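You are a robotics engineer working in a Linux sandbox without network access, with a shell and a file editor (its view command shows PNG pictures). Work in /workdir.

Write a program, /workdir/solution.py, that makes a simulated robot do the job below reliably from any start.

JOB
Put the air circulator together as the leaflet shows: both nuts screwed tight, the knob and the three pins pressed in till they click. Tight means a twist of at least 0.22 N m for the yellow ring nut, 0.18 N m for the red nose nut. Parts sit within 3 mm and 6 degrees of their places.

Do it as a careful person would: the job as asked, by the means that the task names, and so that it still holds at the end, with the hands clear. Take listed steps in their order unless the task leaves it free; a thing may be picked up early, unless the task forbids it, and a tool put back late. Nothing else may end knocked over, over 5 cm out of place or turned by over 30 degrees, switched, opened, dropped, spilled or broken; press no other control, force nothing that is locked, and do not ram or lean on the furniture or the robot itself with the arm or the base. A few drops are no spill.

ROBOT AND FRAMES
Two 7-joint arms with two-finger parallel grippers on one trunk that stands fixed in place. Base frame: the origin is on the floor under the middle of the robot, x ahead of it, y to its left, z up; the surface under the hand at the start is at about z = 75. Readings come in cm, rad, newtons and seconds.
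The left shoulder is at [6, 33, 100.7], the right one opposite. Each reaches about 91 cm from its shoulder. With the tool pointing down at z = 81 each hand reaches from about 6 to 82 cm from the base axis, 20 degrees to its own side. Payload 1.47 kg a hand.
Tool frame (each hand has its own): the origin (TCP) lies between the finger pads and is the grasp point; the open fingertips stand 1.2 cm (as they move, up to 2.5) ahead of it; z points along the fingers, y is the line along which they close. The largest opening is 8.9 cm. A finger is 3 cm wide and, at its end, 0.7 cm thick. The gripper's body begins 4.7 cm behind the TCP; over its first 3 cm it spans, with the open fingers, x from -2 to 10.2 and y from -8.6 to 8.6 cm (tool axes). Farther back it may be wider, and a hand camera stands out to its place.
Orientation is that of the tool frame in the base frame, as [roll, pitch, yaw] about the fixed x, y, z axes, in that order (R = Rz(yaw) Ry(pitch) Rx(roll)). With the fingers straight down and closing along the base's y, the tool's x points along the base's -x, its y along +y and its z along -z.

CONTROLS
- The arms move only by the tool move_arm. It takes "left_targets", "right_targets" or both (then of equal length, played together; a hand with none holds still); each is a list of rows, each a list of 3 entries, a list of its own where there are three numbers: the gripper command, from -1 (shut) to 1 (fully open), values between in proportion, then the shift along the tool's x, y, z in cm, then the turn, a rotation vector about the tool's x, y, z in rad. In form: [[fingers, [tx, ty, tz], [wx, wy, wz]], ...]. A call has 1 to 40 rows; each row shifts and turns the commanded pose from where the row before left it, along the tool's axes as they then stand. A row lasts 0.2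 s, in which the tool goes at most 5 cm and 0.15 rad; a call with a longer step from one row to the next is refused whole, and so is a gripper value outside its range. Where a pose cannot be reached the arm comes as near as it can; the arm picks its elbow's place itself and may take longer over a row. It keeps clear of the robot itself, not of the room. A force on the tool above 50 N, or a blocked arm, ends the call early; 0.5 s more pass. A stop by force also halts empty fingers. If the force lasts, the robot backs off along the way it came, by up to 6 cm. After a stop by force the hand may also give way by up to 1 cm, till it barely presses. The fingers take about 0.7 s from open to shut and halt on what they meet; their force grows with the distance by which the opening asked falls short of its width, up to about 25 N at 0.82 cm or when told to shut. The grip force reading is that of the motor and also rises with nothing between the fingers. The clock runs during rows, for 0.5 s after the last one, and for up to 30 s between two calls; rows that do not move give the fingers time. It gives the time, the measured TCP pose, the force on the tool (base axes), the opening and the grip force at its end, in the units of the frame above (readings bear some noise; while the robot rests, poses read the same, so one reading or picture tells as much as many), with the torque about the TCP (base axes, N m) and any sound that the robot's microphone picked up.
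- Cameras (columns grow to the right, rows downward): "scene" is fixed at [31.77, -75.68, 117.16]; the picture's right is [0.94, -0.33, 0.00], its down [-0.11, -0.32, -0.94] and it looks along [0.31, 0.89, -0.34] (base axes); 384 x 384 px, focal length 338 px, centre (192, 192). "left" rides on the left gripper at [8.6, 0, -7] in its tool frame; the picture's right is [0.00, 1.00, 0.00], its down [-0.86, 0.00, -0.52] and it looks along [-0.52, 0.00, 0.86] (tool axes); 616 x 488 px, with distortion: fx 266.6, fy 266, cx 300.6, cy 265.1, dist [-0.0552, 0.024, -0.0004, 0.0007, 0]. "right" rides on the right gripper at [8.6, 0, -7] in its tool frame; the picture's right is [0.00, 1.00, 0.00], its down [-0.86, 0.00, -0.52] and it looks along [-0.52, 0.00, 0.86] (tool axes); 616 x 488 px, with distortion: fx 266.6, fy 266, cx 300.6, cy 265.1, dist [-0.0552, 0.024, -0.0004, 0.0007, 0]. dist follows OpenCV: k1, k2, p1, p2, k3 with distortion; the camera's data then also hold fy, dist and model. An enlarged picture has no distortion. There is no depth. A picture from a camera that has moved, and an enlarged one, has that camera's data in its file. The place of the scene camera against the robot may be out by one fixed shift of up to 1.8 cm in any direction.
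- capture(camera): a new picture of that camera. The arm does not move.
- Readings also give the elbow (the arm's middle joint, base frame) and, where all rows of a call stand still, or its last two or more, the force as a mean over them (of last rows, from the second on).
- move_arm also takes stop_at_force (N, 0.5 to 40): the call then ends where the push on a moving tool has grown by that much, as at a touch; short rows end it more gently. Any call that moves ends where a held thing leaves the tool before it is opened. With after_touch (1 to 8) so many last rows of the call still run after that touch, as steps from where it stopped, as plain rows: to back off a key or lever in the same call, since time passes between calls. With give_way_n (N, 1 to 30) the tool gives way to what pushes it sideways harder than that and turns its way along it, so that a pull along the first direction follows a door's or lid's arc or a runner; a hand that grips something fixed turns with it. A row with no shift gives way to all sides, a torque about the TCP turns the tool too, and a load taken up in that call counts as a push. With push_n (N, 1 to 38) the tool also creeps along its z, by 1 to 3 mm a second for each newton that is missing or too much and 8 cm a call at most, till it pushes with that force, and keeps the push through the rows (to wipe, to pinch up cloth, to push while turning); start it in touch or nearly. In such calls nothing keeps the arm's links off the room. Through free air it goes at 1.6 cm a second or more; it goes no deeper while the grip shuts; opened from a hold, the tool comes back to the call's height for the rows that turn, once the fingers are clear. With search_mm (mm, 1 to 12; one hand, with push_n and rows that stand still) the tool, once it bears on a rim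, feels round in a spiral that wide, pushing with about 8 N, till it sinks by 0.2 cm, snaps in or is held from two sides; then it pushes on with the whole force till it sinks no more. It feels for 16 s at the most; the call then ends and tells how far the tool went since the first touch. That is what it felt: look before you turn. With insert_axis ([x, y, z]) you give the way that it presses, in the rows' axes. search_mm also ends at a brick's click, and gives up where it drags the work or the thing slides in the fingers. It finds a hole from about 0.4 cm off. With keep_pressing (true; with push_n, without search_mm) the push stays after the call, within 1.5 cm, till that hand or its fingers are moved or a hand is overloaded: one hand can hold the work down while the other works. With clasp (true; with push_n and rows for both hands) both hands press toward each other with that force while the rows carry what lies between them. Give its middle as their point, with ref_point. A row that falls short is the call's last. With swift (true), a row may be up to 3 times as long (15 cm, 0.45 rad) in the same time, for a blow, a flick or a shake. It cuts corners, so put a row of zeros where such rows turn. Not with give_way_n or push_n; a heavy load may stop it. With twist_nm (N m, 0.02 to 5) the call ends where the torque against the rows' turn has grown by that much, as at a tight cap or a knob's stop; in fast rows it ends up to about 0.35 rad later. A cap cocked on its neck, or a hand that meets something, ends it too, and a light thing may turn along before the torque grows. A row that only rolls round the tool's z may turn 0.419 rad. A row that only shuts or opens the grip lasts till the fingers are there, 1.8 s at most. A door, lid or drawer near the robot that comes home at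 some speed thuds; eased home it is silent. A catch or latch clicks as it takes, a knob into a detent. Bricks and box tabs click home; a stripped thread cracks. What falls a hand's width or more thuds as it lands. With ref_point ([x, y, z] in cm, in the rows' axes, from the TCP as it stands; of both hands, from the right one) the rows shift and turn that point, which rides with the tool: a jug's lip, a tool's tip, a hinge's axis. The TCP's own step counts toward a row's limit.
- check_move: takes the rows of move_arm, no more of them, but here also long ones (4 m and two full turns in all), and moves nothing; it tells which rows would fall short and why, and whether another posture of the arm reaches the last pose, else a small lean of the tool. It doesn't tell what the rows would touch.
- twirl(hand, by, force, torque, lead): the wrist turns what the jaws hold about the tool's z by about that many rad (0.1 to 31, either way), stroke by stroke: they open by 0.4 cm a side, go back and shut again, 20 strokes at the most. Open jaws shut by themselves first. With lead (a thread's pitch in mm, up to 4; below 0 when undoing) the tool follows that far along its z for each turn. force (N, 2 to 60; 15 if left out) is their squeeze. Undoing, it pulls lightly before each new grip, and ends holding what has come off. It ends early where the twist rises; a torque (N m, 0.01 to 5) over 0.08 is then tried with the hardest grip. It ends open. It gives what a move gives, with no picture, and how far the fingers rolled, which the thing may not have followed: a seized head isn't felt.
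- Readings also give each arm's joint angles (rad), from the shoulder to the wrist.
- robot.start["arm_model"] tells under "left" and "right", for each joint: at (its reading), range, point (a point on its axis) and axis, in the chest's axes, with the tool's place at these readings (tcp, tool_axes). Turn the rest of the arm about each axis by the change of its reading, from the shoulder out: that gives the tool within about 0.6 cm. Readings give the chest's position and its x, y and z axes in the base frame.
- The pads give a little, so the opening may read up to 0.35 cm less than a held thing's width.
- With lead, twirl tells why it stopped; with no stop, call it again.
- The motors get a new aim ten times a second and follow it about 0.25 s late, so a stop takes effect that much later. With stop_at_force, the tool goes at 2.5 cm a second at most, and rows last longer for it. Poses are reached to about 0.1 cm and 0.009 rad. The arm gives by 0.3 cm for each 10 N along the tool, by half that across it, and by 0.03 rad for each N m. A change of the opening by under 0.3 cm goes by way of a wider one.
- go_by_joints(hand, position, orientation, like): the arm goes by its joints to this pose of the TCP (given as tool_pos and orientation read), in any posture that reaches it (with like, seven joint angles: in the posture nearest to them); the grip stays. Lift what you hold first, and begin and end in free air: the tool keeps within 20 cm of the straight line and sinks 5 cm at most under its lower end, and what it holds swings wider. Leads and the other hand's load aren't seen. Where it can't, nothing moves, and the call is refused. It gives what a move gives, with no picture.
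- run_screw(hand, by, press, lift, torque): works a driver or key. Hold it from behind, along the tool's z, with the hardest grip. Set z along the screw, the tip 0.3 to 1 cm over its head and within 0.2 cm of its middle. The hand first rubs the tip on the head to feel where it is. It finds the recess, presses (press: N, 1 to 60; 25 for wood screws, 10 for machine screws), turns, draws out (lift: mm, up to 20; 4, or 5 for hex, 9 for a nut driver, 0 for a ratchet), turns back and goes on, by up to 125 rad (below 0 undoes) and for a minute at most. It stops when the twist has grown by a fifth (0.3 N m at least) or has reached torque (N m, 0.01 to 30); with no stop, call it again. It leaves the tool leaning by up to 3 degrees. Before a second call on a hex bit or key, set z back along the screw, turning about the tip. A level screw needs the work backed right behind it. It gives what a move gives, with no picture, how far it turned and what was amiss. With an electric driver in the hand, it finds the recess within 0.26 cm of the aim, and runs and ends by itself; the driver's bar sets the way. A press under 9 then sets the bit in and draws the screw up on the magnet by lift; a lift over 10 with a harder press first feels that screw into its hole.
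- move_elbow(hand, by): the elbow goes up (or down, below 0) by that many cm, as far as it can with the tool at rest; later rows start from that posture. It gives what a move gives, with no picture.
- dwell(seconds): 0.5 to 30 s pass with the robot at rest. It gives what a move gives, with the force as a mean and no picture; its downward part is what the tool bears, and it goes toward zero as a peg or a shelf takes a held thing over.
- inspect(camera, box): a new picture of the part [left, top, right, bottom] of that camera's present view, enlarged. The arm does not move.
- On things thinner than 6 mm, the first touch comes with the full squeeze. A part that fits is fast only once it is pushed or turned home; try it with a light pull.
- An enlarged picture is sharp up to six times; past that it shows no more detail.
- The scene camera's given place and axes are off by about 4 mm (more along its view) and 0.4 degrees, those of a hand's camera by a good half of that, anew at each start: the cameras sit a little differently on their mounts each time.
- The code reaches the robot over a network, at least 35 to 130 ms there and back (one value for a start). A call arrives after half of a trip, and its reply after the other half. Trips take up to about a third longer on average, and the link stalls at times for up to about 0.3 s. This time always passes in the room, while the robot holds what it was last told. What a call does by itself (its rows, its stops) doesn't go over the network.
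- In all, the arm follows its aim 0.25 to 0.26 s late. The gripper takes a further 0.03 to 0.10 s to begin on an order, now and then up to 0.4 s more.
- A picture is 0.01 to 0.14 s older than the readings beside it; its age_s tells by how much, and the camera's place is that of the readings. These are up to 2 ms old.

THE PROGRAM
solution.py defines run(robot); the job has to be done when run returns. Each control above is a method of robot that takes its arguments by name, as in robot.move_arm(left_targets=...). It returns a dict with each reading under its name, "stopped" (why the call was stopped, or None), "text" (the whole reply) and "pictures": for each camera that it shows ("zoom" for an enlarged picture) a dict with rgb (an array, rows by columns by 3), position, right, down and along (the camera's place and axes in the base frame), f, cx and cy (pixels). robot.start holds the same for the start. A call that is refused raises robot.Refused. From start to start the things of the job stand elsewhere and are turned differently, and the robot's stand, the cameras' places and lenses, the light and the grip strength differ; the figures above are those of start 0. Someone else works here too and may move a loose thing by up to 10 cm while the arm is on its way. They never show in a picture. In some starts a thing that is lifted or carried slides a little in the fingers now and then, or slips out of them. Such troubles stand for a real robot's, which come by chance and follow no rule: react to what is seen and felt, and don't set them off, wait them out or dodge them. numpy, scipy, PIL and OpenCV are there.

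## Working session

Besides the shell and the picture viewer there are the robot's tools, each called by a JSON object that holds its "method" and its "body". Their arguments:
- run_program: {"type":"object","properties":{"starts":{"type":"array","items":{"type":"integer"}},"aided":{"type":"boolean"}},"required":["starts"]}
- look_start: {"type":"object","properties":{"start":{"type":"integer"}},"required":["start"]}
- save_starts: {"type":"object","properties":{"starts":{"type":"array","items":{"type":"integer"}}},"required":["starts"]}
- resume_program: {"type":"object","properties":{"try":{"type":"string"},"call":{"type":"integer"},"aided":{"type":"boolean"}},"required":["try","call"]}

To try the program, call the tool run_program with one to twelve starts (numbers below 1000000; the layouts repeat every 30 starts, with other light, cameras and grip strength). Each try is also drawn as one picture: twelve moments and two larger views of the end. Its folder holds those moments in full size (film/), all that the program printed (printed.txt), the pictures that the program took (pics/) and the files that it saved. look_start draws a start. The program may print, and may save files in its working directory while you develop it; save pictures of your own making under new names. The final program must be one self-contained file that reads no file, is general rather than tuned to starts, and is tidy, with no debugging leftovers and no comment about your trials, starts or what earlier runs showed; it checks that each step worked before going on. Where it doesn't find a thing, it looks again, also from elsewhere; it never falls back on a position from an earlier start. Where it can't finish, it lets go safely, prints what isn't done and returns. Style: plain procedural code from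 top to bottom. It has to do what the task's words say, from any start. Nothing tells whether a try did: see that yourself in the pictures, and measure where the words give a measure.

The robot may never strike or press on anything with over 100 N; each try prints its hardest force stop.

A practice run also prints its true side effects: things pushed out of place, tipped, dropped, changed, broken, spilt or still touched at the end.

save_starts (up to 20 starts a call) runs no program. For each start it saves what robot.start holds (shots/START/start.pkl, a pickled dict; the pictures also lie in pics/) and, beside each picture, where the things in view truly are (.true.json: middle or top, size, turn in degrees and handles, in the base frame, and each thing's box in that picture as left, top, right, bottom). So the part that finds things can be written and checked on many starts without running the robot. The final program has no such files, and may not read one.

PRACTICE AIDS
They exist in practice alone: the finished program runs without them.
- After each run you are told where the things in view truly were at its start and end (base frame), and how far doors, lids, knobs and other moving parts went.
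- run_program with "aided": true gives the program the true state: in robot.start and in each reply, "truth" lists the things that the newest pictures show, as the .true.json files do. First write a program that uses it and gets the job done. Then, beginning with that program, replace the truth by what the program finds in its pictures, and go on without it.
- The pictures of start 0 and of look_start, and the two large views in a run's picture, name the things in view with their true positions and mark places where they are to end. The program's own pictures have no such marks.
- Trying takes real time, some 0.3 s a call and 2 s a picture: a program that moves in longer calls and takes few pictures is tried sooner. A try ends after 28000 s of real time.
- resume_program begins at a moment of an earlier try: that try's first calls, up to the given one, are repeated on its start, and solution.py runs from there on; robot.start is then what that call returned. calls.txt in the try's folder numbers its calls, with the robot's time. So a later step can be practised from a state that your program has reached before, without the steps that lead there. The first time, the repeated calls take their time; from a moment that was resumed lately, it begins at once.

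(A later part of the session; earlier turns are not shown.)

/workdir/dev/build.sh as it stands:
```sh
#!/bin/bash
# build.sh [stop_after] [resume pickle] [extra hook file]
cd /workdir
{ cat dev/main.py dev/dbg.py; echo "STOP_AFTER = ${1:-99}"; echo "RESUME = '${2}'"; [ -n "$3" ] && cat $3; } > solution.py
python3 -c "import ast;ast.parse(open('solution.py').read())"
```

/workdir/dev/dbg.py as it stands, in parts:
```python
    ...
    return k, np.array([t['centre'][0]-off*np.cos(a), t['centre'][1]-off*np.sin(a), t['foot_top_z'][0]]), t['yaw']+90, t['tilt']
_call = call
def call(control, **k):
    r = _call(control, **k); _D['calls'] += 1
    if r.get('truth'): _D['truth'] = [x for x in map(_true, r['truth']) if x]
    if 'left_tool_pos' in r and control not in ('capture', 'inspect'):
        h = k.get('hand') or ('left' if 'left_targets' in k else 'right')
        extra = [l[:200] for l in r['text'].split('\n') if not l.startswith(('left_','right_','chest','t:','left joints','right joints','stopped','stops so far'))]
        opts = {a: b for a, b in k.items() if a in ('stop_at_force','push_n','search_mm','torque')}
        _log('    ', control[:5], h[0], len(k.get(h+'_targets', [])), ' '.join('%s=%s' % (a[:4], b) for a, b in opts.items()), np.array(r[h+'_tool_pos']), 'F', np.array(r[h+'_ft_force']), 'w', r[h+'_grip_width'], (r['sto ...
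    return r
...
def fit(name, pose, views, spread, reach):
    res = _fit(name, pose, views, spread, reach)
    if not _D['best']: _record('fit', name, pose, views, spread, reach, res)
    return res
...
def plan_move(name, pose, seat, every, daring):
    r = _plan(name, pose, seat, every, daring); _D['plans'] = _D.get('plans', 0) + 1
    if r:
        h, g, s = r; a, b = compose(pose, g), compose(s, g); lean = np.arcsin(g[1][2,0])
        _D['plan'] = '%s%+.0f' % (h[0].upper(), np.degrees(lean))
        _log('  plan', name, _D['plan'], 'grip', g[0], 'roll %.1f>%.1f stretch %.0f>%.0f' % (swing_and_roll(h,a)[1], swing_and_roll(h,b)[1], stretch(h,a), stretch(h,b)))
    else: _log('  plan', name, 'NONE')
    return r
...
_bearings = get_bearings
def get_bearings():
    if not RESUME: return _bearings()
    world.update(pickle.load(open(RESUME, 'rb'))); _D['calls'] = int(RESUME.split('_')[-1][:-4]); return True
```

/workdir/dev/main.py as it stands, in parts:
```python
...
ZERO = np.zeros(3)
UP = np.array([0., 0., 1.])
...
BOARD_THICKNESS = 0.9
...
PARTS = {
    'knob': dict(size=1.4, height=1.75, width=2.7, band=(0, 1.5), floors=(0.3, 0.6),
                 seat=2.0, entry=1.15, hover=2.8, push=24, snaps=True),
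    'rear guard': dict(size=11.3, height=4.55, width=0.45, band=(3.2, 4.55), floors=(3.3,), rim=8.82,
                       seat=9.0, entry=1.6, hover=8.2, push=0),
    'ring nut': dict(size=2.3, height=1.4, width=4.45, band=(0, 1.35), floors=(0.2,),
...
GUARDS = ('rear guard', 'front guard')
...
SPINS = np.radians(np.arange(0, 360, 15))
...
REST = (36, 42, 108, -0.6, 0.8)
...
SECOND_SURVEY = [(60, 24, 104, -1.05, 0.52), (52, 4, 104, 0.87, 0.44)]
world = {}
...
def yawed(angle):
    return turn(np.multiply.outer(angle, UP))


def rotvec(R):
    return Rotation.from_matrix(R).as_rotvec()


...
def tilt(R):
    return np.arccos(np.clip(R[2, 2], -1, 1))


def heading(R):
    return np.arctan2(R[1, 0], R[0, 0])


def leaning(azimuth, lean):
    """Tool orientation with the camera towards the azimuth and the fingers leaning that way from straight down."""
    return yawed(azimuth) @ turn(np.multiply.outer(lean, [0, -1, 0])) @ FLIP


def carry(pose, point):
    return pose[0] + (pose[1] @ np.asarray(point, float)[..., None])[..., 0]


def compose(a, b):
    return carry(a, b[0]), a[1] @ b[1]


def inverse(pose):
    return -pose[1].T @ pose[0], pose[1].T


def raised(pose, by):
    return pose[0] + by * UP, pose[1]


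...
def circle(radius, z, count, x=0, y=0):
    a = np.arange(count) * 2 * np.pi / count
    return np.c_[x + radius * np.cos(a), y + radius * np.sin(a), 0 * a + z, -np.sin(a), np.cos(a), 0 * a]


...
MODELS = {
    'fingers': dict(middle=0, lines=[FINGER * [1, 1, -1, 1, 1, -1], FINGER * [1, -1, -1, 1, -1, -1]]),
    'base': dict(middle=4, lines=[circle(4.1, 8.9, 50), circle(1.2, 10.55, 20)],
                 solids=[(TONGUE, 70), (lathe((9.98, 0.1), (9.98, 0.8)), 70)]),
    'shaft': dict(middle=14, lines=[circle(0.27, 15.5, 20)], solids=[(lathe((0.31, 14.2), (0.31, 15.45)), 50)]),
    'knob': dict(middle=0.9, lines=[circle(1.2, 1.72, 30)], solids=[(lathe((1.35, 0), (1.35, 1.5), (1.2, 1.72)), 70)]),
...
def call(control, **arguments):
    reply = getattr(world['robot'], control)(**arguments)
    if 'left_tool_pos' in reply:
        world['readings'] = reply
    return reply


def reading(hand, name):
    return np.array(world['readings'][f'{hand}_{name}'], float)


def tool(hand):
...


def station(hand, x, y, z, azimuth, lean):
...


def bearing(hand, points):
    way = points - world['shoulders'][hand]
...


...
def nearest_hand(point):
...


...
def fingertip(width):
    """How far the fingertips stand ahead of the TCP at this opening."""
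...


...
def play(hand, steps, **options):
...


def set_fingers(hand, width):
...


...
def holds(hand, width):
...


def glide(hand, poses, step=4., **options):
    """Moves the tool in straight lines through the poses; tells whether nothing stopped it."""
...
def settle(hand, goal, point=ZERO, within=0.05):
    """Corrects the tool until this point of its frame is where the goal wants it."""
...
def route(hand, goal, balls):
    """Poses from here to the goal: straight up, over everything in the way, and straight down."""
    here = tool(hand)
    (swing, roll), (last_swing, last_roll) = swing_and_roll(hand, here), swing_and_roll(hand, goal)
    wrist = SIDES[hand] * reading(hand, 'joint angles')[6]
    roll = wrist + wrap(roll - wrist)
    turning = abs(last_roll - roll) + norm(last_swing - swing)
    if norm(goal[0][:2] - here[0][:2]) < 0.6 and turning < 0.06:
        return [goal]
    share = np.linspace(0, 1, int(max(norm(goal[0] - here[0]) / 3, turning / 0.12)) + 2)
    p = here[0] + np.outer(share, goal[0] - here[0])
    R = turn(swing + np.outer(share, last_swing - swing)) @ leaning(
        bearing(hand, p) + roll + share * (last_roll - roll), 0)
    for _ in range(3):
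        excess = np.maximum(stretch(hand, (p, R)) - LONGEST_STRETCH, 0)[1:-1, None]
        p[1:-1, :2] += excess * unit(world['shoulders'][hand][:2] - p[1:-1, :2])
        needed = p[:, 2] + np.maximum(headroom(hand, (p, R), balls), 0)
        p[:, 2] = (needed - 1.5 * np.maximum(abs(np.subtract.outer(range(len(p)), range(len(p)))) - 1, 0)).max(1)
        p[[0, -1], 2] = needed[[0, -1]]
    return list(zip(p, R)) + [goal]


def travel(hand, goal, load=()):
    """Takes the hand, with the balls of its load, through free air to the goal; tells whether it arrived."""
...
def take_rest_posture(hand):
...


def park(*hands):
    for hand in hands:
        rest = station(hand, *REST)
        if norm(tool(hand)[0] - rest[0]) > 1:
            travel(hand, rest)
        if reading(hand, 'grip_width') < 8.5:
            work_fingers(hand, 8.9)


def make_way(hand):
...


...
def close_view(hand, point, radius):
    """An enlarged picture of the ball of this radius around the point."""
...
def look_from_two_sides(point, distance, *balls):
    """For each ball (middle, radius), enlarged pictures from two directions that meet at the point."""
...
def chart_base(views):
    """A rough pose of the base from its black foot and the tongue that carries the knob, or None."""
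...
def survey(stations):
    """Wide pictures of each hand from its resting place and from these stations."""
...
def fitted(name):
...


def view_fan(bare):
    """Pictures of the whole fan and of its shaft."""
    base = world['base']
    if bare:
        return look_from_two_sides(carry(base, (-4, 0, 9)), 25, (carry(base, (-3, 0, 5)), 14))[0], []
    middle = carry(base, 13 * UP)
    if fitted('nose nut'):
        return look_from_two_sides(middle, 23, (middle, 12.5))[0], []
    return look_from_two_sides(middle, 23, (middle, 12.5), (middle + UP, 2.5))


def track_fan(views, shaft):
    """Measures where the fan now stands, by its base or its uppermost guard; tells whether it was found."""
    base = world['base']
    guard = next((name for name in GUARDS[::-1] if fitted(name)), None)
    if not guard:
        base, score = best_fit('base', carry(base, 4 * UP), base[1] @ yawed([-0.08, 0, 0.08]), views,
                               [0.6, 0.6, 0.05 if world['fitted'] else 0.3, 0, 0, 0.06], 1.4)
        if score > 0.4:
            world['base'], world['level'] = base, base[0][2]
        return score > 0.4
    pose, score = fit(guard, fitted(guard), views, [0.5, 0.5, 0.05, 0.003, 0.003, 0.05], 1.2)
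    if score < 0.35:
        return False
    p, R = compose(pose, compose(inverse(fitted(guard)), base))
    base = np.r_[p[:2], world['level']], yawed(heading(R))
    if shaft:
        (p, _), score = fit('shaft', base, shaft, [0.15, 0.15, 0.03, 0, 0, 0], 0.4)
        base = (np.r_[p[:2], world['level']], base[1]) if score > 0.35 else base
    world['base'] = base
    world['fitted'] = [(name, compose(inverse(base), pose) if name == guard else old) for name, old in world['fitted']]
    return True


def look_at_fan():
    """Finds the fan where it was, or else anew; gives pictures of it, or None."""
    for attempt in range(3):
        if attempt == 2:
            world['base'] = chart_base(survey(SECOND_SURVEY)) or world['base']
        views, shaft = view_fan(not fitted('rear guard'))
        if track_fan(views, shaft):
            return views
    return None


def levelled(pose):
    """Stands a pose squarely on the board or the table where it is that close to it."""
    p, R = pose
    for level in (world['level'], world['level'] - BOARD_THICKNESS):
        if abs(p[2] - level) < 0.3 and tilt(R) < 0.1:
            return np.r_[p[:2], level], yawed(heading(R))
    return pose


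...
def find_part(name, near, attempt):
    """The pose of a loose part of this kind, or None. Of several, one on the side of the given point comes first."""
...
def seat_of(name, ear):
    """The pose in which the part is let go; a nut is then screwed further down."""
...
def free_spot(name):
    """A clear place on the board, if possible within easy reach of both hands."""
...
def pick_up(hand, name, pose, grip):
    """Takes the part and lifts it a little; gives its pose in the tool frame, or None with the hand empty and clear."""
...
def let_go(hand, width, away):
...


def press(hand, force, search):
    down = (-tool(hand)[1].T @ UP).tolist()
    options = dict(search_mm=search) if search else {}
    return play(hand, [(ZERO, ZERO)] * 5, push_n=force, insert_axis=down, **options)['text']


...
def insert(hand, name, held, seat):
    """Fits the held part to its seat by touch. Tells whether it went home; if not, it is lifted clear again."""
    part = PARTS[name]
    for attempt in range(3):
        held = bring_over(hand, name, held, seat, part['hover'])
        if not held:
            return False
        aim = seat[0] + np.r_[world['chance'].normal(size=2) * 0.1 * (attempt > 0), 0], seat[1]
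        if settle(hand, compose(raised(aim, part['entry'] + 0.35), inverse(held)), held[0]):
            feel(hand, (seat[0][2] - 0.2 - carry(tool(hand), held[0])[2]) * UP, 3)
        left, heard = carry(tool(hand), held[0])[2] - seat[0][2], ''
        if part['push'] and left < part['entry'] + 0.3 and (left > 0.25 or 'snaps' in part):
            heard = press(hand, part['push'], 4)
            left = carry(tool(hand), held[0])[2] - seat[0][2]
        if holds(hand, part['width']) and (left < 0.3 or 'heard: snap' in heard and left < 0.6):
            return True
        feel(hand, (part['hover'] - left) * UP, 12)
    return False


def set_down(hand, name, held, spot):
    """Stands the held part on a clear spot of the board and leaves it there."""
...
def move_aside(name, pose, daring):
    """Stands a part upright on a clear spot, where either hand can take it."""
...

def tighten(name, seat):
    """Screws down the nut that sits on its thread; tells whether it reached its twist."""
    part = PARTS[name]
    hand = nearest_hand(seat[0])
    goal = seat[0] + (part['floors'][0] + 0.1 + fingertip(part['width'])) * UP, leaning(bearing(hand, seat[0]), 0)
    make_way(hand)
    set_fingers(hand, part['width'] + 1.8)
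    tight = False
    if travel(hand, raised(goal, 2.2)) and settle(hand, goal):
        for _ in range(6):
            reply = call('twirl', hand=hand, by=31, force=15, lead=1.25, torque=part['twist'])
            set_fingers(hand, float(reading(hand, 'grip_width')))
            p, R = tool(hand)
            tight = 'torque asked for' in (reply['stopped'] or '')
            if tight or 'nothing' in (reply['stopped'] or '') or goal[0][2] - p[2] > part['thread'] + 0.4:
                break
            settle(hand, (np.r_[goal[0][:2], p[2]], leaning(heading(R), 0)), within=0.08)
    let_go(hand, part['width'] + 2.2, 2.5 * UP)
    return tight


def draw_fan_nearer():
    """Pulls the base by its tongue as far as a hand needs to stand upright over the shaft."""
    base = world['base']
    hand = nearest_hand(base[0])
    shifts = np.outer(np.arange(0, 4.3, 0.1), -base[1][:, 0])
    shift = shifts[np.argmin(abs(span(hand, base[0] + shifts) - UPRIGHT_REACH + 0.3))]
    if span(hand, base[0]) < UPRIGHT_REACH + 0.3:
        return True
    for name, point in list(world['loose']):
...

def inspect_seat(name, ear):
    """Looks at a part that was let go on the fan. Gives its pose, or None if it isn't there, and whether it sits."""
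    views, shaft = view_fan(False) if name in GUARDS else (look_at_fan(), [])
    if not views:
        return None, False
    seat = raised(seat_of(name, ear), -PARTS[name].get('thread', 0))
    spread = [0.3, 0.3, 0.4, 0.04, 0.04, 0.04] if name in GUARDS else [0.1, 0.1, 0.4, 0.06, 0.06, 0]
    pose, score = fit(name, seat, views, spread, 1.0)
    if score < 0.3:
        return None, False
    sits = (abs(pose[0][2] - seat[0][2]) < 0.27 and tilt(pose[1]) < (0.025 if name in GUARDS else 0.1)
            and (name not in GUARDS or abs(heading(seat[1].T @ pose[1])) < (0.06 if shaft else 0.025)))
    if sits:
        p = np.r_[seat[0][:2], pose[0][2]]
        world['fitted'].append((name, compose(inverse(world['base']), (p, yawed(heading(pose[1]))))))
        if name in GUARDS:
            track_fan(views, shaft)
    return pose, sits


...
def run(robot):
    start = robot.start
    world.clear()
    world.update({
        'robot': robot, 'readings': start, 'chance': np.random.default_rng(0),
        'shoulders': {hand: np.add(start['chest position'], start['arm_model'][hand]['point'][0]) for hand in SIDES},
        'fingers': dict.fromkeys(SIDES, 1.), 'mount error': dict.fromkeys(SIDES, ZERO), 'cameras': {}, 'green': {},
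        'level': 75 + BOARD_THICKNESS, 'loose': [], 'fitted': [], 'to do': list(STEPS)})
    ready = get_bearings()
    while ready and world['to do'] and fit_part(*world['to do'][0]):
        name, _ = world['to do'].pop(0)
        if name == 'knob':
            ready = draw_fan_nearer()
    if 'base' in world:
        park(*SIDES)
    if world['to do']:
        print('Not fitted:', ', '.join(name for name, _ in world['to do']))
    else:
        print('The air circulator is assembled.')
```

```bash
cd /workdir && python3 - <<'EOF'
s=open('dev/main.py').read()
def rep(a,b):
    global s
    assert s.count(a)==1,(s.count(a),a); s=s.replace(a,b)
rep("lines=[circle(4.1, 8.9, 50), circle(1.2, 10.55, 20)],","lines=[circle(4.1, 8.9, 40), circle(0.72, 11.2, 40)],")
rep("""        world['readings'] = reply
    return reply
""","""        world['readings'] = reply
    world['clicks'] += 'heard: snap' in reply['text']
    return reply
""")
rep("""    for _ in range(3):
        if not glide(hand, route(hand, goal, balls)):
            return False
        if norm(tool(hand)[0] - goal[0]) < 0.6 and norm(rotvec(goal[1].T @ tool(hand)[1])) < 0.05:
            return True
    return False
""","""    for attempt in range(4):
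        if attempt == 2 and glide(hand, route(hand, station(hand, *REST), balls)):
            take_rest_posture(hand)
        if not glide(hand, route(hand, goal, balls)):
            return False
        if norm(tool(hand)[0] - goal[0]) < 0.6 and norm(rotvec(goal[1].T @ tool(hand)[1])) < 0.05:
            return True
    return False
""")
rep("""            travel(hand, rest)
        if reading""","""            travel(hand, rest)
        if abs(reading(hand, 'joint angles')[2]) > 1.2:
            take_rest_posture(hand)
        if reading""")
a=s.index("def view_fan(bare):"); b=s.index("def track_fan")
s=s[:a]+'''def view_fan(bare, *balls):
    """Pictures of the whole fan, of its shaft while that is free, and of each of the balls."""
    base = world['base']
    point, radius = (carry(base, (-3.5, 0, 7)), 14) if bare else (carry(base, 13 * UP), 12.5)
    shaft = [] if bare or fitted('nose nut') else [(carry(base, 14 * UP), 2.5)]
    whole, *others = look_from_two_sides(point, 2 * radius - 2, (point, radius), *shaft, *balls)
    return [whole] + [[]] * (not shaft) + others


'''+s[b:]
a=s.index("def look_at_fan():"); b=s.index("def levelled")
s=s[:a]+'''def look_at_fan(*balls):
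    """Finds the fan where it was, or else anew; gives pictures of it and of the balls, or None."""
    for attempt in range(3):
        if attempt == 2:
            world['base'] = chart_base(survey(SECOND_SURVEY)) or world['base']
        views = view_fan(not fitted('rear guard'), *balls)
        if track_fan(*views[:2]):
            return views
    return None


'''+s[b:]
rep("""        left, heard = carry(tool(hand), held[0])[2] - seat[0][2], ''
        if part['push'] and left < part['entry'] + 0.3 and (left > 0.25 or 'snaps' in part):
            heard = press(hand, part['push'], 4)
            left = carry(tool(hand), held[0])[2] - seat[0][2]
        if holds(hand, part['width']) and (left < 0.3 or 'heard: snap' in heard and left < 0.6):
            return True
""","""        left = carry(tool(hand), held[0])[2] - seat[0][2]
        if part['push'] and left < part['entry'] + 0.3 and (left > 0.25 or 'snaps' in part and not world['clicks']):
            press(hand, part['push'], 0 if world['clicks'] else 4)
            left = carry(tool(hand), held[0])[2] - seat[0][2]
        if holds(hand, part['width']) and left < (0.6 if world['clicks'] else 0.3):
            return True
""")
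rep("""        aim = seat[0] + np.r_""","""        world['clicks'] = 0
        aim = seat[0] + np.r_""")
rep("""    return play(hand, [(ZERO, ZERO)] * 5, push_n=force, insert_axis=down, **options)['text']""","""    play(hand, [(ZERO, ZERO)] * 5, push_n=force, insert_axis=down, **options)""")
a=s.index("def inspect_seat"); b=s.index("def get_bearings")
s=s[:a]+'''def inspect_seat(name, ear, firm):
    """Gives the pose of the part on its seat, or None if it isn't there, and whether it sits. If so, it is noted."""
    part = PARTS[name]
    ball = seat_of(name, ear)[0] + MODELS[name]['middle'] * UP, min(part['size'], 2.3) + 2
    views = view_fan(False) if name in GUARDS else look_at_fan(ball)
    if not views:
        return None, False
    seat = raised(seat_of(name, ear), -part.get('thread', 0))
    if name in GUARDS:
        pose, score = fit(name, seat, views[0], [0.3, 0.3, 0.4, 0.04, 0.04, 0.04], 1)
        square = tilt(pose[1]) < 0.025 and abs(heading(seat[1].T @ pose[1])) < (0.06 if views[1] else 0.025)
    else:
        pose, score = fit(name, seat, views[2], [0.15, 0.15, 0.5, 0.08, 0.08, 0], 1.2)
        square = tilt(pose[1]) < 0.12
    if score < 0.35:
        return None, False
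    sits = firm and square and abs(pose[0][2] - seat[0][2]) < (0.5 if 'snaps' in part else 0.33)
    if sits:
        p = np.r_[seat[0][:2], pose[0][2]]
        world['fitted'].append((name, compose(inverse(world['base']), (p, yawed(heading(pose[1]))))))
        if name in GUARDS:
            track_fan(*views)
    return pose, sits


def take_to_seat(name, ear, pose, attempt):
    """Takes the part from this pose to its seat and lets it go there; tells whether it was ever on its way."""
    part = PARTS[name]
    every = len(SPINS) // 3 if name in GUARDS else 1
    plan = plan_move(name, pose, seat_of(name, ear), every, 0.4 * max(attempt - 1, 0))
    if not plan:
        move_aside(name, pose, 0.4 * attempt)
        return False
    hand, grip, seat = plan
    held = pick_up(hand, name, pose, grip)
    if not held:
        return False
    if insert(hand, name, held, seat):
        let_go(hand, part['width'] + 0.9, part['hover'] * UP)
    else:
        set_down(hand, name, held, free_spot(name))
    return True


def fit_part(name, ear):
    """One step of the leaflet; tells whether the part is seen to sit."""
    nut = 'twist' in PARTS[name]
    pose, brought, threaded = None, False, False
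    for attempt in range(7):
        seat = seat_of(name, ear)
        pose = pose or find_part(name, seat[0], attempt)
        if pose and not threaded:
            brought |= take_to_seat(name, ear, pose, attempt)
        pose = None
        if brought:
            world['loose'].append((name, seat[0]))
            pose, sits = inspect_seat(name, ear, not nut or tighten(name, seat))
            world['loose'] = [thing for thing in world['loose'] if thing[1] is not seat[0]]
            if sits:
                return True
            threaded = nut and pose is not None and tilt(pose[1]) < 0.12 and pose[0][2] < seat[0][2] + 0.3
    return False


'''+s[b:]
a=s.index("def tighten"); b=s.index("def draw_fan_nearer")
s=s[:a]+'''def tighten(name, seat):
    """Screws the nut down if it is seen to sit on its thread; tells whether it reached its twist."""
    part = PARTS[name]
    hand = nearest_hand(seat[0])
    grip = (part['floors'][0] + 0.1 + fingertip(part['width'])) * UP
    R = leaning(bearing(hand, seat[0]), 0)
    make_way(hand)
    set_fingers(hand, part['width'] + 1.8)
    if not travel(hand, (seat[0] + grip + 3 * UP, R)):
        return False
    view = close_view(hand, seat[0] + UP, part['size'] + 1.4)
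    (p, upright), score = fit(name, seat, [view], [0.08, 0.08, 0.3, 0.05, 0.05, 0], 0.9)
    if score < 0.35 or tilt(upright) > 0.12 or p[2] > seat[0][2] + 0.4:
        return False
    p, tight = np.r_[seat[0][:2], min(p[2], seat[0][2])] + grip, False
    if settle(hand, (p, R)):
        for _ in range(6):
            why = call('twirl', hand=hand, by=31, force=15, lead=1.25, torque=part['twist'])['stopped'] or ''
            set_fingers(hand, float(reading(hand, 'grip_width')))
            (_, _, z), R = tool(hand)
            tight = 'torque asked for' in why
            if tight or 'nothing' in why or z < seat[0][2] + grip[2] - part['thread'] - 0.4:
                break
            settle(hand, (np.r_[p[:2], z], leaning(heading(R), 0)), within=0.08)
    let_go(hand, part['width'] + 2.2, 2.5 * UP)
    return tight


'''+s[b:]
rep("""'level': 75 + BOARD_THICKNESS, 'loose'""","""'level': 75 + BOARD_THICKNESS, 'clicks': 0, 'loose'""")
open('dev/main.py','w').write(s)
s=open('dev/dbg.py').read()
rep("""'w', r[h+'_grip_width'], (r['stopped'] or '')[:110], extra or '')""","""'w', r[h+'_grip_width'], 'J' + ','.join('%.1f' % j for j in r[h+'_joint angles']), _why(r['stopped'] or ''), *extra)""")
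rep("_call = call\n","""def _why(t):
    t = t.split('; the commanded pose')[0].replace('the force on the tool changed by as much as was asked', 'TOUCH').replace('stopped in row ', 'STOP').replace(' (left hand)', '').replace(' (right hand)', '')
    return t[:200]
_call = call
""")
rep("[l[:200] for l in","[l[:200].replace(' hand out of reach, approached as far as the arm can', ' SHORT').replace('tool went since the first touch', 'went') for l in")
open('dev/dbg.py','w').write(s)
EOF
cat > dev/lg <<'EOF'
#!/bin/bash
# lg run [all]: the log without the plain moves
f=/workdir/runs/$1/log.txt
if [ -z "$2" ]; then grep -v -E "^ *[0-9]+ +[0-9.]+ +(move_|go_by).*J[-0-9.,]+ *$" $f | grep -v -E "[<>] (look_at_fan|find_part)|> (inspect_seat|pick_up|insert)" | sed -E 's/ +/ /g; s/\[ /[/g; s/ \]/]/g' | cut -c1-${W:-210}
else awk -v a=$2 -v b=${3:-99999} '$1>=a && $1<=b' $f | sed -E 's/ +/ /g; s/\[ /[/g; s/ \]/]/g' | cut -c1-${W:-230}; fi
EOF
chmod +x dev/lg; dev/build.sh
```

```text
(no output)
```

{"method": "run_program", "body": {"starts": [0,7,13,16], "aided": true}}

```text
start 0: the program ran to its end; ended at 910 s after 317 calls; force stops 0; side effects: none; picture: runs/020_start0/film.png
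truly, at the start (base frame, cm): air circulator base middle [64.6, 11.0, 83.6], turned -90.0 degrees; white rear guard middle [72.3, 34.2, 78.2], turned -88.0 degrees; blue impeller middle [50.9, 34.2, 77.4], turned -71.0 degrees; black front guard middle [72.5, -19.0, 78.6], turned -90.0 degrees; grey speed knob middle [58.2, -13.4, 76.8], turned -72.0 degrees; yellow ring nut middle [47.8, 49.5, 76.6], turned -73.0 degrees; red nose nut middle [50.1, -18.0, 76.9], turned -70.0 degrees; orange push pin middle [48.8, -4.8, 77.2], turned 164.0 degrees; orange push pin middle [59.2, -30.7, 77.2], turned -127.0 degrees; orange push pin middle [57.5, -21.7, 77.2], turned -142.0 degrees; green work board middle [64.0, 11.0, 76.0], turned -90.0 degrees
truly, at the end (base frame, cm): air circulator base middle [64.6, 11.0, 83.6], turned -90.0 degrees; white rear guard middle [68.1, 10.9, 87.2], turned -91.0 degrees; blue impeller middle [67.4, 11.1, 88.6], turned -84.0 degrees; black front guard middle [68.1, 11.0, 91.8], turned -91.0 degrees; grey speed knob middle [54.8, 11.0, 78.8], turned -16.0 degrees; yellow ring nut middle [67.0, 11.0, 85.9], turned -48.0 degrees; red nose nut middle [67.0, 11.0, 91.1], turned -90.0 degrees; orange push pin middle [62.1, 19.7, 90.0], turned 147.0 degrees; orange push pin middle [61.9, 2.3, 90.0], turned -37.0 degrees; orange push pin middle [77.2, 10.9, 90.0], turned -128.0 degrees; base tier left door middle [58.6, 58.7, 87.1], turned to 0.0 degrees (shut 0.0, open 150.0); base tier front snap bead middle [69.5, 58.9, 96.7], slid to 0.0 (shut 0.0, open 0.4); base tier left side panel middle [46.0, 78.8, 87.2], turned to 90.0 degrees (shut 0.0, open 90.0); base tier door frame middle [69.5, 58.7, 84.6], turned to 90.0 degrees (shut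 0.0, open 90.0)
truly, parts that move: base tier left door turns from 0 (shut) to 150 (open) degrees: 0 at the start, 0 to 0 on the way, 0 at the end; base tier left side panel turns from 0 (shut) to 90 (open) degrees: 90 at the start, 90 to 90 on the way, 90 at the end; base tier door frame turns from 0 (shut) to 90 (open) degrees: 90 at the start, 90 to 90 on the way, 90 at the end; base tier right door turns from 0 (shut) to 150 (open) degrees: 0 at the start, 0 to 0 on the way, 0 at the end; base tier front snap bead slides from 0 (shut) to 4 (open) mm: 0 at the start, 0 to 0 on the way, 0 at the end
The air circulator is assembled.

start 7: the program ran to its end; ended at 982 s after 331 calls; force stops 0; side effects: none; picture: runs/020_start7/film.png
truly, at the start (base frame, cm): air circulator base middle [64.1, 6.8, 83.6], turned -90.0 degrees; white rear guard middle [72.2, 36.8, 78.2], turned -90.0 degrees; blue impeller middle [55.4, 25.9, 77.4], turned -90.0 degrees; black front guard middle [71.8, -26.9, 78.6], turned -171.0 degrees; grey speed knob middle [46.0, -25.5, 76.8], turned -167.0 degrees; yellow ring nut middle [55.0, 38.0, 76.6], turned -36.0 degrees; red nose nut middle [63.9, -8.3, 76.9], turned 62.0 degrees; orange push pin middle [49.2, 0.9, 77.2], turned 4.0 degrees; orange push pin middle [53.3, -11.7, 77.2], turned 101.0 degrees; orange push pin middle [56.9, -18.5, 77.2], turned -120.0 degrees; green work board middle [63.5, 6.8, 76.0], turned -90.0 degrees; base tier left door middle [58.6, 53.7, 87.1], turned to 0.0 degrees (shut 0.0, open 150.0)
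truly, at the end (base frame, cm): air circulator base middle [64.1, 6.8, 83.6], turned -90.0 degrees; white rear guard middle [67.5, 6.8, 87.2], turned -91.0 degrees; blue impeller middle [66.7, 6.7, 88.6], turned -122.0 degrees; black front guard middle [67.6, 6.9, 91.8], turned -91.0 degrees; grey speed knob middle [54.3, 6.9, 78.8], turned -121.0 degrees; yellow ring nut middle [66.5, 6.8, 85.9], turned -148.0 degrees; red nose nut middle [66.5, 6.8, 91.1], turned 47.0 degrees; orange push pin middle [61.6, 15.7, 90.0], turned -12.0 degrees; orange push pin middle [61.4, -1.8, 90.1], turned -90.0 degrees; base tier left door middle [58.6, 53.7, 87.1], turned to 0.0 degrees (shut 0.0, open 150.0); base tier left snap bead middle [46.2, 73.8, 96.7], slid to 0.0 (shut 0.0, open 0.4); base tier front snap bead middle [69.5, 53.9, 96.7], slid to 0.0 (shut 0.0, open 0.4); base tier left side panel middle [46.0, 73.8, 87.2], turned to 90.0 degrees (shut 0.0, open 90.0); base tier door frame middle [69.5, 53.7, 84.6], turned to 90.0 degrees (shut 0.0, open 90.0)
truly, parts that move: base tier left door turns from 0 (shut) to 150 (open) degrees: 0 at the start, 0 to 0 on the way, 0 at the end; base tier left side panel turns from 0 (shut) to 90 (open) degrees: 90 at the start, 90 to 90 on the way, 90 at the end; base tier door frame turns from 0 (shut) to 90 (open) degrees: 90 at the start, 90 to 90 on the way, 90 at the end; base tier right door turns from 0 (shut) to 150 (open) degrees: 0 at the start, 0 to 0 on the way, 0 at the end; base tier front snap bead slides from 0 (shut) to 4 (open) mm: 0 at the start, 0 to 0 on the way, 0 at the end; base tier left snap bead slides from 0 (shut) to 4 (open) mm: 0 at the start, 0 to 0 on the way, 0 at the end
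===== impel ok L+0 x2
The air circulator is assembled.

start 13: the program ran to its end; ended at 944 s after 309 calls; force stops 0; side effects: none; picture: runs/020_start13/film.png
truly, at the start (base frame, cm): air circulator base middle [64.2, 4.5, 83.6], turned -90.0 degrees; white rear guard middle [72.2, 34.5, 78.2], turned -90.0 degrees; blue impeller middle [55.4, 23.5, 77.4], turned -90.0 degrees; black front guard middle [74.6, -33.5, 78.6], turned -32.0 degrees; grey speed knob middle [49.8, -17.6, 76.8], turned -15.0 degrees; yellow ring nut middle [46.2, 42.5, 76.6], turned 58.0 degrees; red nose nut middle [46.2, -31.0, 76.9], turned 42.0 degrees; orange push pin middle [50.0, -10.2, 77.2], turned -178.0 degrees; orange push pin middle [49.6, -37.1, 77.2], turned 150.0 degrees; orange push pin middle [46.2, -8.9, 77.2], turned -60.0 degrees; green work board middle [63.6, 4.5, 76.0], turned -90.0 degrees
truly, at the end (base frame, cm): air circulator base middle [64.2, 4.5, 83.6], turned -90.0 degrees; white rear guard middle [67.7, 4.4, 87.2], turned -90.0 degrees; blue impeller middle [66.9, 4.4, 88.6], turned -105.0 degrees; black front guard middle [66.2, 5.4, 91.8], turned 30.0 degrees; grey speed knob middle [54.4, 4.5, 78.8], turned 0.0 degrees; yellow ring nut middle [66.6, 4.5, 85.9], turned -18.0 degrees; red nose nut middle [66.6, 4.5, 91.1], turned 72.0 degrees; orange push pin middle [61.6, -4.3, 90.0], turned -162.0 degrees; orange push pin middle [61.6, 13.2, 90.1], turned -89.0 degrees; base tier left door middle [61.0, 52.8, 87.1], turned to 0.0 degrees (shut 0.0, open 150.0); base tier left snap bead middle [48.2, 72.7, 96.7], slid to 0.0 (shut 0.0, open 0.4); base tier left side panel middle [48.1, 72.7, 87.2], turned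 to 90.0 degrees (shut 0.0, open 90.0); base tier front snap bead middle [71.9, 53.3, 96.7], slid to 0.0 (shut 0.0, open 0.4); base tier door frame middle [71.9, 53.1, 84.6], turned to 90.0 degrees (shut 0.0, open 90.0)
truly, parts that move: base tier left door turns from 0 (shut) to 150 (open) degrees: 0 at the start, 0 to 0 on the way, 0 at the end; base tier left side panel turns from 0 (shut) to 90 (open) degrees: 90 at the start, 90 to 90 on the way, 90 at the end; base tier door frame turns from 0 (shut) to 90 (open) degrees: 90 at the start, 90 to 90 on the way, 90 at the end; base tier right door turns from 0 (shut) to 150 (open) degrees: 0 at the start, 0 to 0 on the way, 0 at the end; base tier front snap bead slides from 0 (shut) to 4 (open) mm: 0 at the start, 0 to 0 on the way, 0 at the end; base tier left snap bead slides from 0 (shut) to 4 (open) mm: 0 at the start, 0 to 0 on the way, 0 at the end
The air circulator is assembled.

start 16: the program ran to its end; ended at 896 s after 395 calls; force stops 0; side effects: base front was changed; picture: runs/020_start16/film.png
truly, at the start (base frame, cm): air circulator base middle [64.0, -8.2, 83.6], turned -90.0 degrees; white rear guard middle [71.7, 21.8, 78.2], turned -90.0 degrees; blue impeller middle [55.1, 10.7, 77.4], turned -90.0 degrees; black front guard middle [69.7, -47.1, 78.6], turned 180.0 degrees; grey speed knob middle [44.4, -48.1, 76.8], turned 61.0 degrees; yellow ring nut middle [56.8, 24.3, 76.6], turned -75.0 degrees; red nose nut middle [50.1, -47.6, 76.9], turned 69.0 degrees; orange push pin middle [45.4, -37.5, 77.2], turned 89.0 degrees; orange push pin middle [46.9, -25.2, 77.2], turned 92.0 degrees; orange push pin middle [61.6, -23.6, 77.2], turned -57.0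 degrees; green work board middle [63.4, -8.2, 76.0], turned -90.0 degrees
truly, at the end (base frame, cm): air circulator base middle [64.0, -8.3, 83.6], turned -90.0 degrees; white rear guard middle [60.0, 30.0, 78.7], turned -41.0 degrees; blue impeller middle [55.1, 10.7, 77.4], turned -90.0 degrees; black front guard middle [69.7, -47.1, 78.6], turned 180.0 degrees; grey speed knob middle [54.2, -8.3, 78.8], turned 107.0 degrees; yellow ring nut middle [56.8, 24.3, 76.6], turned -75.0 degrees; red nose nut middle [50.1, -47.6, 76.9], turned 69.0 degrees; orange push pin middle [45.4, -37.5, 77.2], turned 89.0 degrees; orange push pin middle [46.9, -25.3, 77.2], turned 92.0 degrees; orange push pin middle [61.6, -23.6, 77.2], turned -57.0 degrees; base tier left snap bead middle [47.8, 58.9, 96.7], slid to 0.0 (shut 0.0, open 0.4); base tier left side panel middle [47.7, 58.9, 87.2], turned to 90.0 degrees (shut 0.0, open 90.0); base tier left door middle [60.4, 49.2, 76.8], turned to -0.0 degrees (shut 0.0, open 150.0)
truly, parts that move: base tier left side panel turns from 0 (shut) to 90 (open) degrees: 90 at the start, 90 to 90 on the way, 90 at the end; base tier left door turns from 0 (shut) to 150 (open) degrees: 0 at the start, 0 to 0 on the way, -0 at the end; base tier front snap bead slides from 0 (shut) to 4 (open) mm: 0 at the start, 0 to 0 on the way, -0 at the end; base tier door frame turns from 0 (shut) to 90 (open) degrees: 90 at the start, -0 to 90 on the way, -0 at the end; base tier right door turns from 0 (shut) to 150 (open) degrees: 0 at the start, 0 to 0 on the way, -0 at the end; base tier left snap bead slides from 0 (shut) to 4 (open) mm: 0 at the start, 0 to 0 on the way, 0 at the end
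===== rear  FAILED L+0 x3
Not fitted: rear guard, ring nut, impeller, nose nut, front guard, pin, pin, pin
```

```bash
cd /workdir; dev/lg 020_start16 | head -60
```

```text
 14 20.7 fingers [-0.04 0.02 -0.18] 0.93
 14 20.7 fingers [-0.25 0.05 0.23] 0.95
 14 20.7 chart imp:54/10=1.05 rea:70/21=0.63,72/-49=0.19 fro:70/-46=0.87,87/-2=0.24,44/-47=0.23 rin:57/24=0.93,73/-67=0.18 nos:50/-48=0.95 kno:44/-48=0.96 pin:61/-24=0.86,45/-38=0.80,47/-26=0.70
 18 35.6 fit#1 track_fan base score 0.52 [66.35 -8.43 75.78] moved [0.15 -0.14 -0.12] tilt 0.0 yaw 0.4 | err [-0.05 -0.23 -0.12] yaw 0 tilt 0
 18 35.6 ===== knob 0
 21 41.1 chart imp:54/10=1.06 rea:70/22=0.63,74/-47=0.26 fro:70/-46=0.88,87/-1=0.42,84/-27=0.26 rin:57/24=0.95 nos:50/-48=0.93,49/-44=0.31 kno:44/-48=0.99,84/20=0.32 pin:61/-24=0.89,45/-38=0.71,47/-26=0.71,45/-
 25 51.7 fit#2 measure_part knob score 0.48 [44.34 -47.9 75.83] moved [-0.05 0.48 0.05] tilt 0.6 yaw 0.0 | err [-0.05 0.19 -0.07] yaw 151 tilt 0
 25 51.7 fit#3 measure_part knob score 0.43 [44.25 -48.19 75.93] moved [-0.14 0.2 0.85] tilt 15.3 yaw 60.3 | err [-0.09 0.13 0.03] yaw 151 tilt 0
 25 51.7 plan knob R+0 grip [0.9 0. 3.11] roll 0.4>0.3 stretch 34>48
 27 62.7 fit#4 pick_up knob score 0.73 [44.28 -48.13 75.81] moved [-0.06 -0.22 0.03] tilt 0.0 yaw 0.0 | err [-0.12 -0.02 -0.09] yaw 151 tilt 0
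 31 68.0 < pick_up [-0.83 0. 3.02]
 33 72.0 fit#5 measure_in_hand knob score 0.72 [54.53 -8.31 80.8] moved [0.09 0.04 0.18] tilt 0.3 yaw -134.5 | err [0.03 -0.01 -0.] yaw 197 tilt 0
 36 75.7 move_ r 5 stop=3 [54.64 -7.92 81.61] F [-0.4 0.2 0.5] w 2.64 J-0.3,0.7,0.9,1.9,-0.7,0.9,0.1 STOP4: TOUCH
 37 78.0 move_ r 5 push=24 sear=4 [54.66 -7.84 80.77] F [-0.8 1.9 -0.4] w 2.64 J-0.3,0.7,0.9,1.9,-0.7,0.9,0.1 STOP5: it sank and bears again, or is held from two sides the right went: [0.01, 0.05, -0.09] heard:
 37 78.0 < insert True
 45 89.4 fit#6 track_fan base score 0.48 [66.27 -8.31 75.6] moved [-0.07 0.11 -0.18] tilt 0.0 yaw 0.6 | err [-0.13 -0.01 -0.3] yaw 0 tilt 0
 45 89.4 fit#7 inspect_seat knob score 0.57 [54.01 -8.53 77.94] moved [-0.09 -0.09 0.34] tilt 3.9 yaw 0.6 | err [-0.21 -0.18 0.04] yaw 197 tilt 0
 45 89.4 < inspect_seat ([54.01 -8.53 77.94], True)
 45 89.4 ===== knob ok R+0 
 45 89.4 > draw_fan_nearer
 45 89.4 < draw_fan_nearer True
 45 89.4 ===== rear guard 0
 49 101.1 chart imp:54/10=1.07 rea:70/22=0.64,74/-47=0.25,97/37=0.16 fro:70/-46=0.89,87/-1=0.44,85/-28=0.25 rin:57/24=0.96 nos:50/-48=0.93,49/-44=0.23 pin:61/-24=0.80,45/-38=0.78,47/-26=0.67,45/-40=0.24
 53 109.4 fit#8 measure_part rear guard score 0.78 [70.51 21.78 75.87] moved [0.53 -0.08 0.27] tilt 0.5 yaw 0.2 | err [-0.08 -0.01 -0.03] yaw 0 tilt 0
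 53 109.4 plan rear guard L+0 grip [-8.82 0. 5.78] roll -1.4>-0.9 stretch 50>60
 55 121.8 fit#9 pick_up rear guard score 0.54 [70.78 21.95 75.61] moved [0.28 0.17 0.01] tilt 0.0 yaw 0.4 | err [0.18 0.15 -0.29] yaw 0 tilt 0
 59 127.2 < pick_up [-0.02 -8.82 5.88]
 61 130.9 fit#10 measure_in_hand rear guard score 0.51 [66.17 -8.18 93.01] moved [0.02 0.18 0.19] tilt 0.9 yaw 0.5 | err [0.09 0.13 0.01] yaw 2 tilt 0
 63 136.2 move_ l 6 stop=3 [57.46 -8.48 90.84] F [0.8 1.4 -0.3] w 0.48 J0.2,0.8,0.7,1.2,-0.6,1.3,-0.6 STOP6: TOUCH
 66 141.3 fit#11 measure_in_hand rear guard score 0.50 [66.23 -8.35 92.85] moved [0. 0.02 0.02] tilt 0.3 yaw 0.4 | err [0.14 0.08 0.05] yaw 2 tilt 1
 68 146.6 move_ l 6 stop=3 [57.48 -8.28 90.7] F [1.1 0.8 -0.5] w 0.48 J0.2,0.8,0.7,1.2,-0.5,1.3,-0.6 STOP6: TOUCH
 71 152.1 fit#12 measure_in_hand rear guard score 0.51 [66.37 -8.34 92.84] moved [-0.02 -0.02 0.01] tilt 0.3 yaw 0.6 | err [0.16 0.1 0.14] yaw 2 tilt 1
 75 158.7 move_ l 6 stop=3 [57.36 -8.29 90.95] F [1.6 -0.3 -0.8] w 0.48 J0.3,0.8,0.7,1.2,-0.5,1.3,-0.6 STOP5: TOUCH
 76 163.1 < insert False
 76 163.1 > set_down left rear guard [-0.02 -8.82 5.88] [73. 21.25 75.6]
 78 166.9 fit#13 measure_in_hand rear guard score 0.51 [72.94 21.3 78.68] moved [-0.09 0.07 0.24] tilt 1.1 yaw 44.6 | err [0.05 0.09 -0.02] yaw 46 tilt 0
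 81 170.8 move_ l 6 stop=2 [66.72 14.97 81.38] F [-0.6 0.7 -0.1] w 0.48 J-0.1,0.8,0.5,1.5,-0.4,1.0,-0.3 STOP3: TOUCH
 83 174.5 < set_down None
 91 194.7 fit#14 inspect_seat rear guard score 0.12 [66.36 -8.25 84.72] moved [0.09 0.07 0.12] tilt 1.1 yaw 1.3 | err [-6.63 -29.44 8.82] yaw 47 tilt 0
 91 194.7 < inspect_seat (None, False)
 94 199.0 chart imp:54/10=1.07 rea:72/21=0.61,74/-47=0.22 fro:70/-46=0.89,88/2=0.39,84/-24=0.17 rin:57/24=0.97 nos:50/-48=0.94,49/-44=0.21 pin:61/-24=0.80,45/-38=0.71,47/-26=0.70,45/-40=0.28,62/-26=0.15
 98 206.9 fit#15 measure_part rear guard score 0.82 [72.85 21.21 75.85] moved [0.73 -0.21 0.25] tilt 0.6 yaw 46.5 | err [-0.08 0.02 -0.05] yaw 47 tilt 0
 98 206.9 plan rear guard L+0 grip [-8.82 0. 5.78] roll -0.5>-0.9 stretch 56>60
 100 215.6 fit#16 pick_up rear guard score 0.53 [73.01 21.42 75.61] moved [0.16 0.21 0.01] tilt 0.0 yaw 46.8 | err [0.06 0.23 -0.29] yaw 47 tilt 0
 105 221.6 < pick_up [-0.08 -8.82 5.82]
 107 225.1 fit#17 measure_in_hand rear guard score 0.61 [65.87 -8.24 92.33] moved [-0.26 0.06 -0.28] tilt 4.1 yaw 1.8 | err [0.13 0.19 0.73] yaw 2 tilt 4
 115 234.6 move_ l 6 stop=3 [57.22 -8.31 91.] F [-0.7 0.8 -0.7] w 0.45 J0.2,0.8,0.8,1.3,-0.7,1.3,-0.6 STOP5: TOUCH
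 118 239.8 fit#18 measure_in_hand rear guard score 0.61 [66.57 -8.12 93.19] moved [0.19 -0. 0.36] tilt 2.8 yaw 1.0 | err [0.16 0.08 0.39] yaw 1 tilt 3
 122 246.5 move_ l 6 stop=3 [57.43 -8.31 90.59] F [0.6 0.7 -0.5] w 0.45 J0.2,0.9,0.8,1.2,-0.6,1.3,-0.6 STOP6: TOUCH
 125 251.8 fit#19 measure_in_hand rear guard score 0.61 [66.23 -8.24 92.86] moved [0.04 0.05 0.03] tilt 0.5 yaw 1.0 | err [0.12 0.17 0.06] yaw 1 tilt 1
 133 261.9 move_ l 6 stop=3 [57.38 -8.17 90.54] F [2.2 1.5 0.] w 0.45 J0.2,0.8,0.8,1.2,-0.6,1.3,-0.6 STOP6: TOUCH
 134 266.4 < insert False
 134 266.4 > set_down left rear guard [-0.08 -8.82 5.82] [73. 21. 75.6]
 136 270.1 fit#20 measure_in_hand rear guard score 0.59 [72.96 21.06 78.86] moved [-0.06 0.05 0.12] tilt 1.2 yaw 46.0 | err [0.07 0.17 0.06] yaw 46 tilt 1
 138 273.3 move_ l 6 stop=2 [66.58 14.77 81.36] F [-0.1 -1.1 -1.4] w 0.45 J-0.1,0.8,0.6,1.5,-0.5,1.0,-0.2 STOP3: TOUCH
 140 277.1 < set_down None
 148 289.3 fit#21 inspect_seat rear guard score 0.11 [66.25 -8.4 84.71] moved [-0.02 -0.08 0.11] tilt 0.0 yaw 1.1 | err [-6.67 -29.32 8.81] yaw 45 tilt 0
 148 289.3 < inspect_seat (None, False)
 151 293.6 chart imp:54/10=1.07 rea:72/21=0.62,74/-47=0.23 fro:70/-46=0.90,87/-1=0.39,85/-28=0.23 rin:57/24=0.96 nos:50/-48=0.93,49/-44=0.23 pin:61/-24=0.87,47/-26=0.76,45/-38=0.67,45/-40=0.30,47/-27=0.21
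 155 301.8 fit#22 measure_part rear guard score 0.79 [72.77 20.97 75.87] moved [0.67 -0.15 0.27] tilt 0.5 yaw 44.9 | err [-0.13 0.05 -0.03] yaw 45 tilt 0
```

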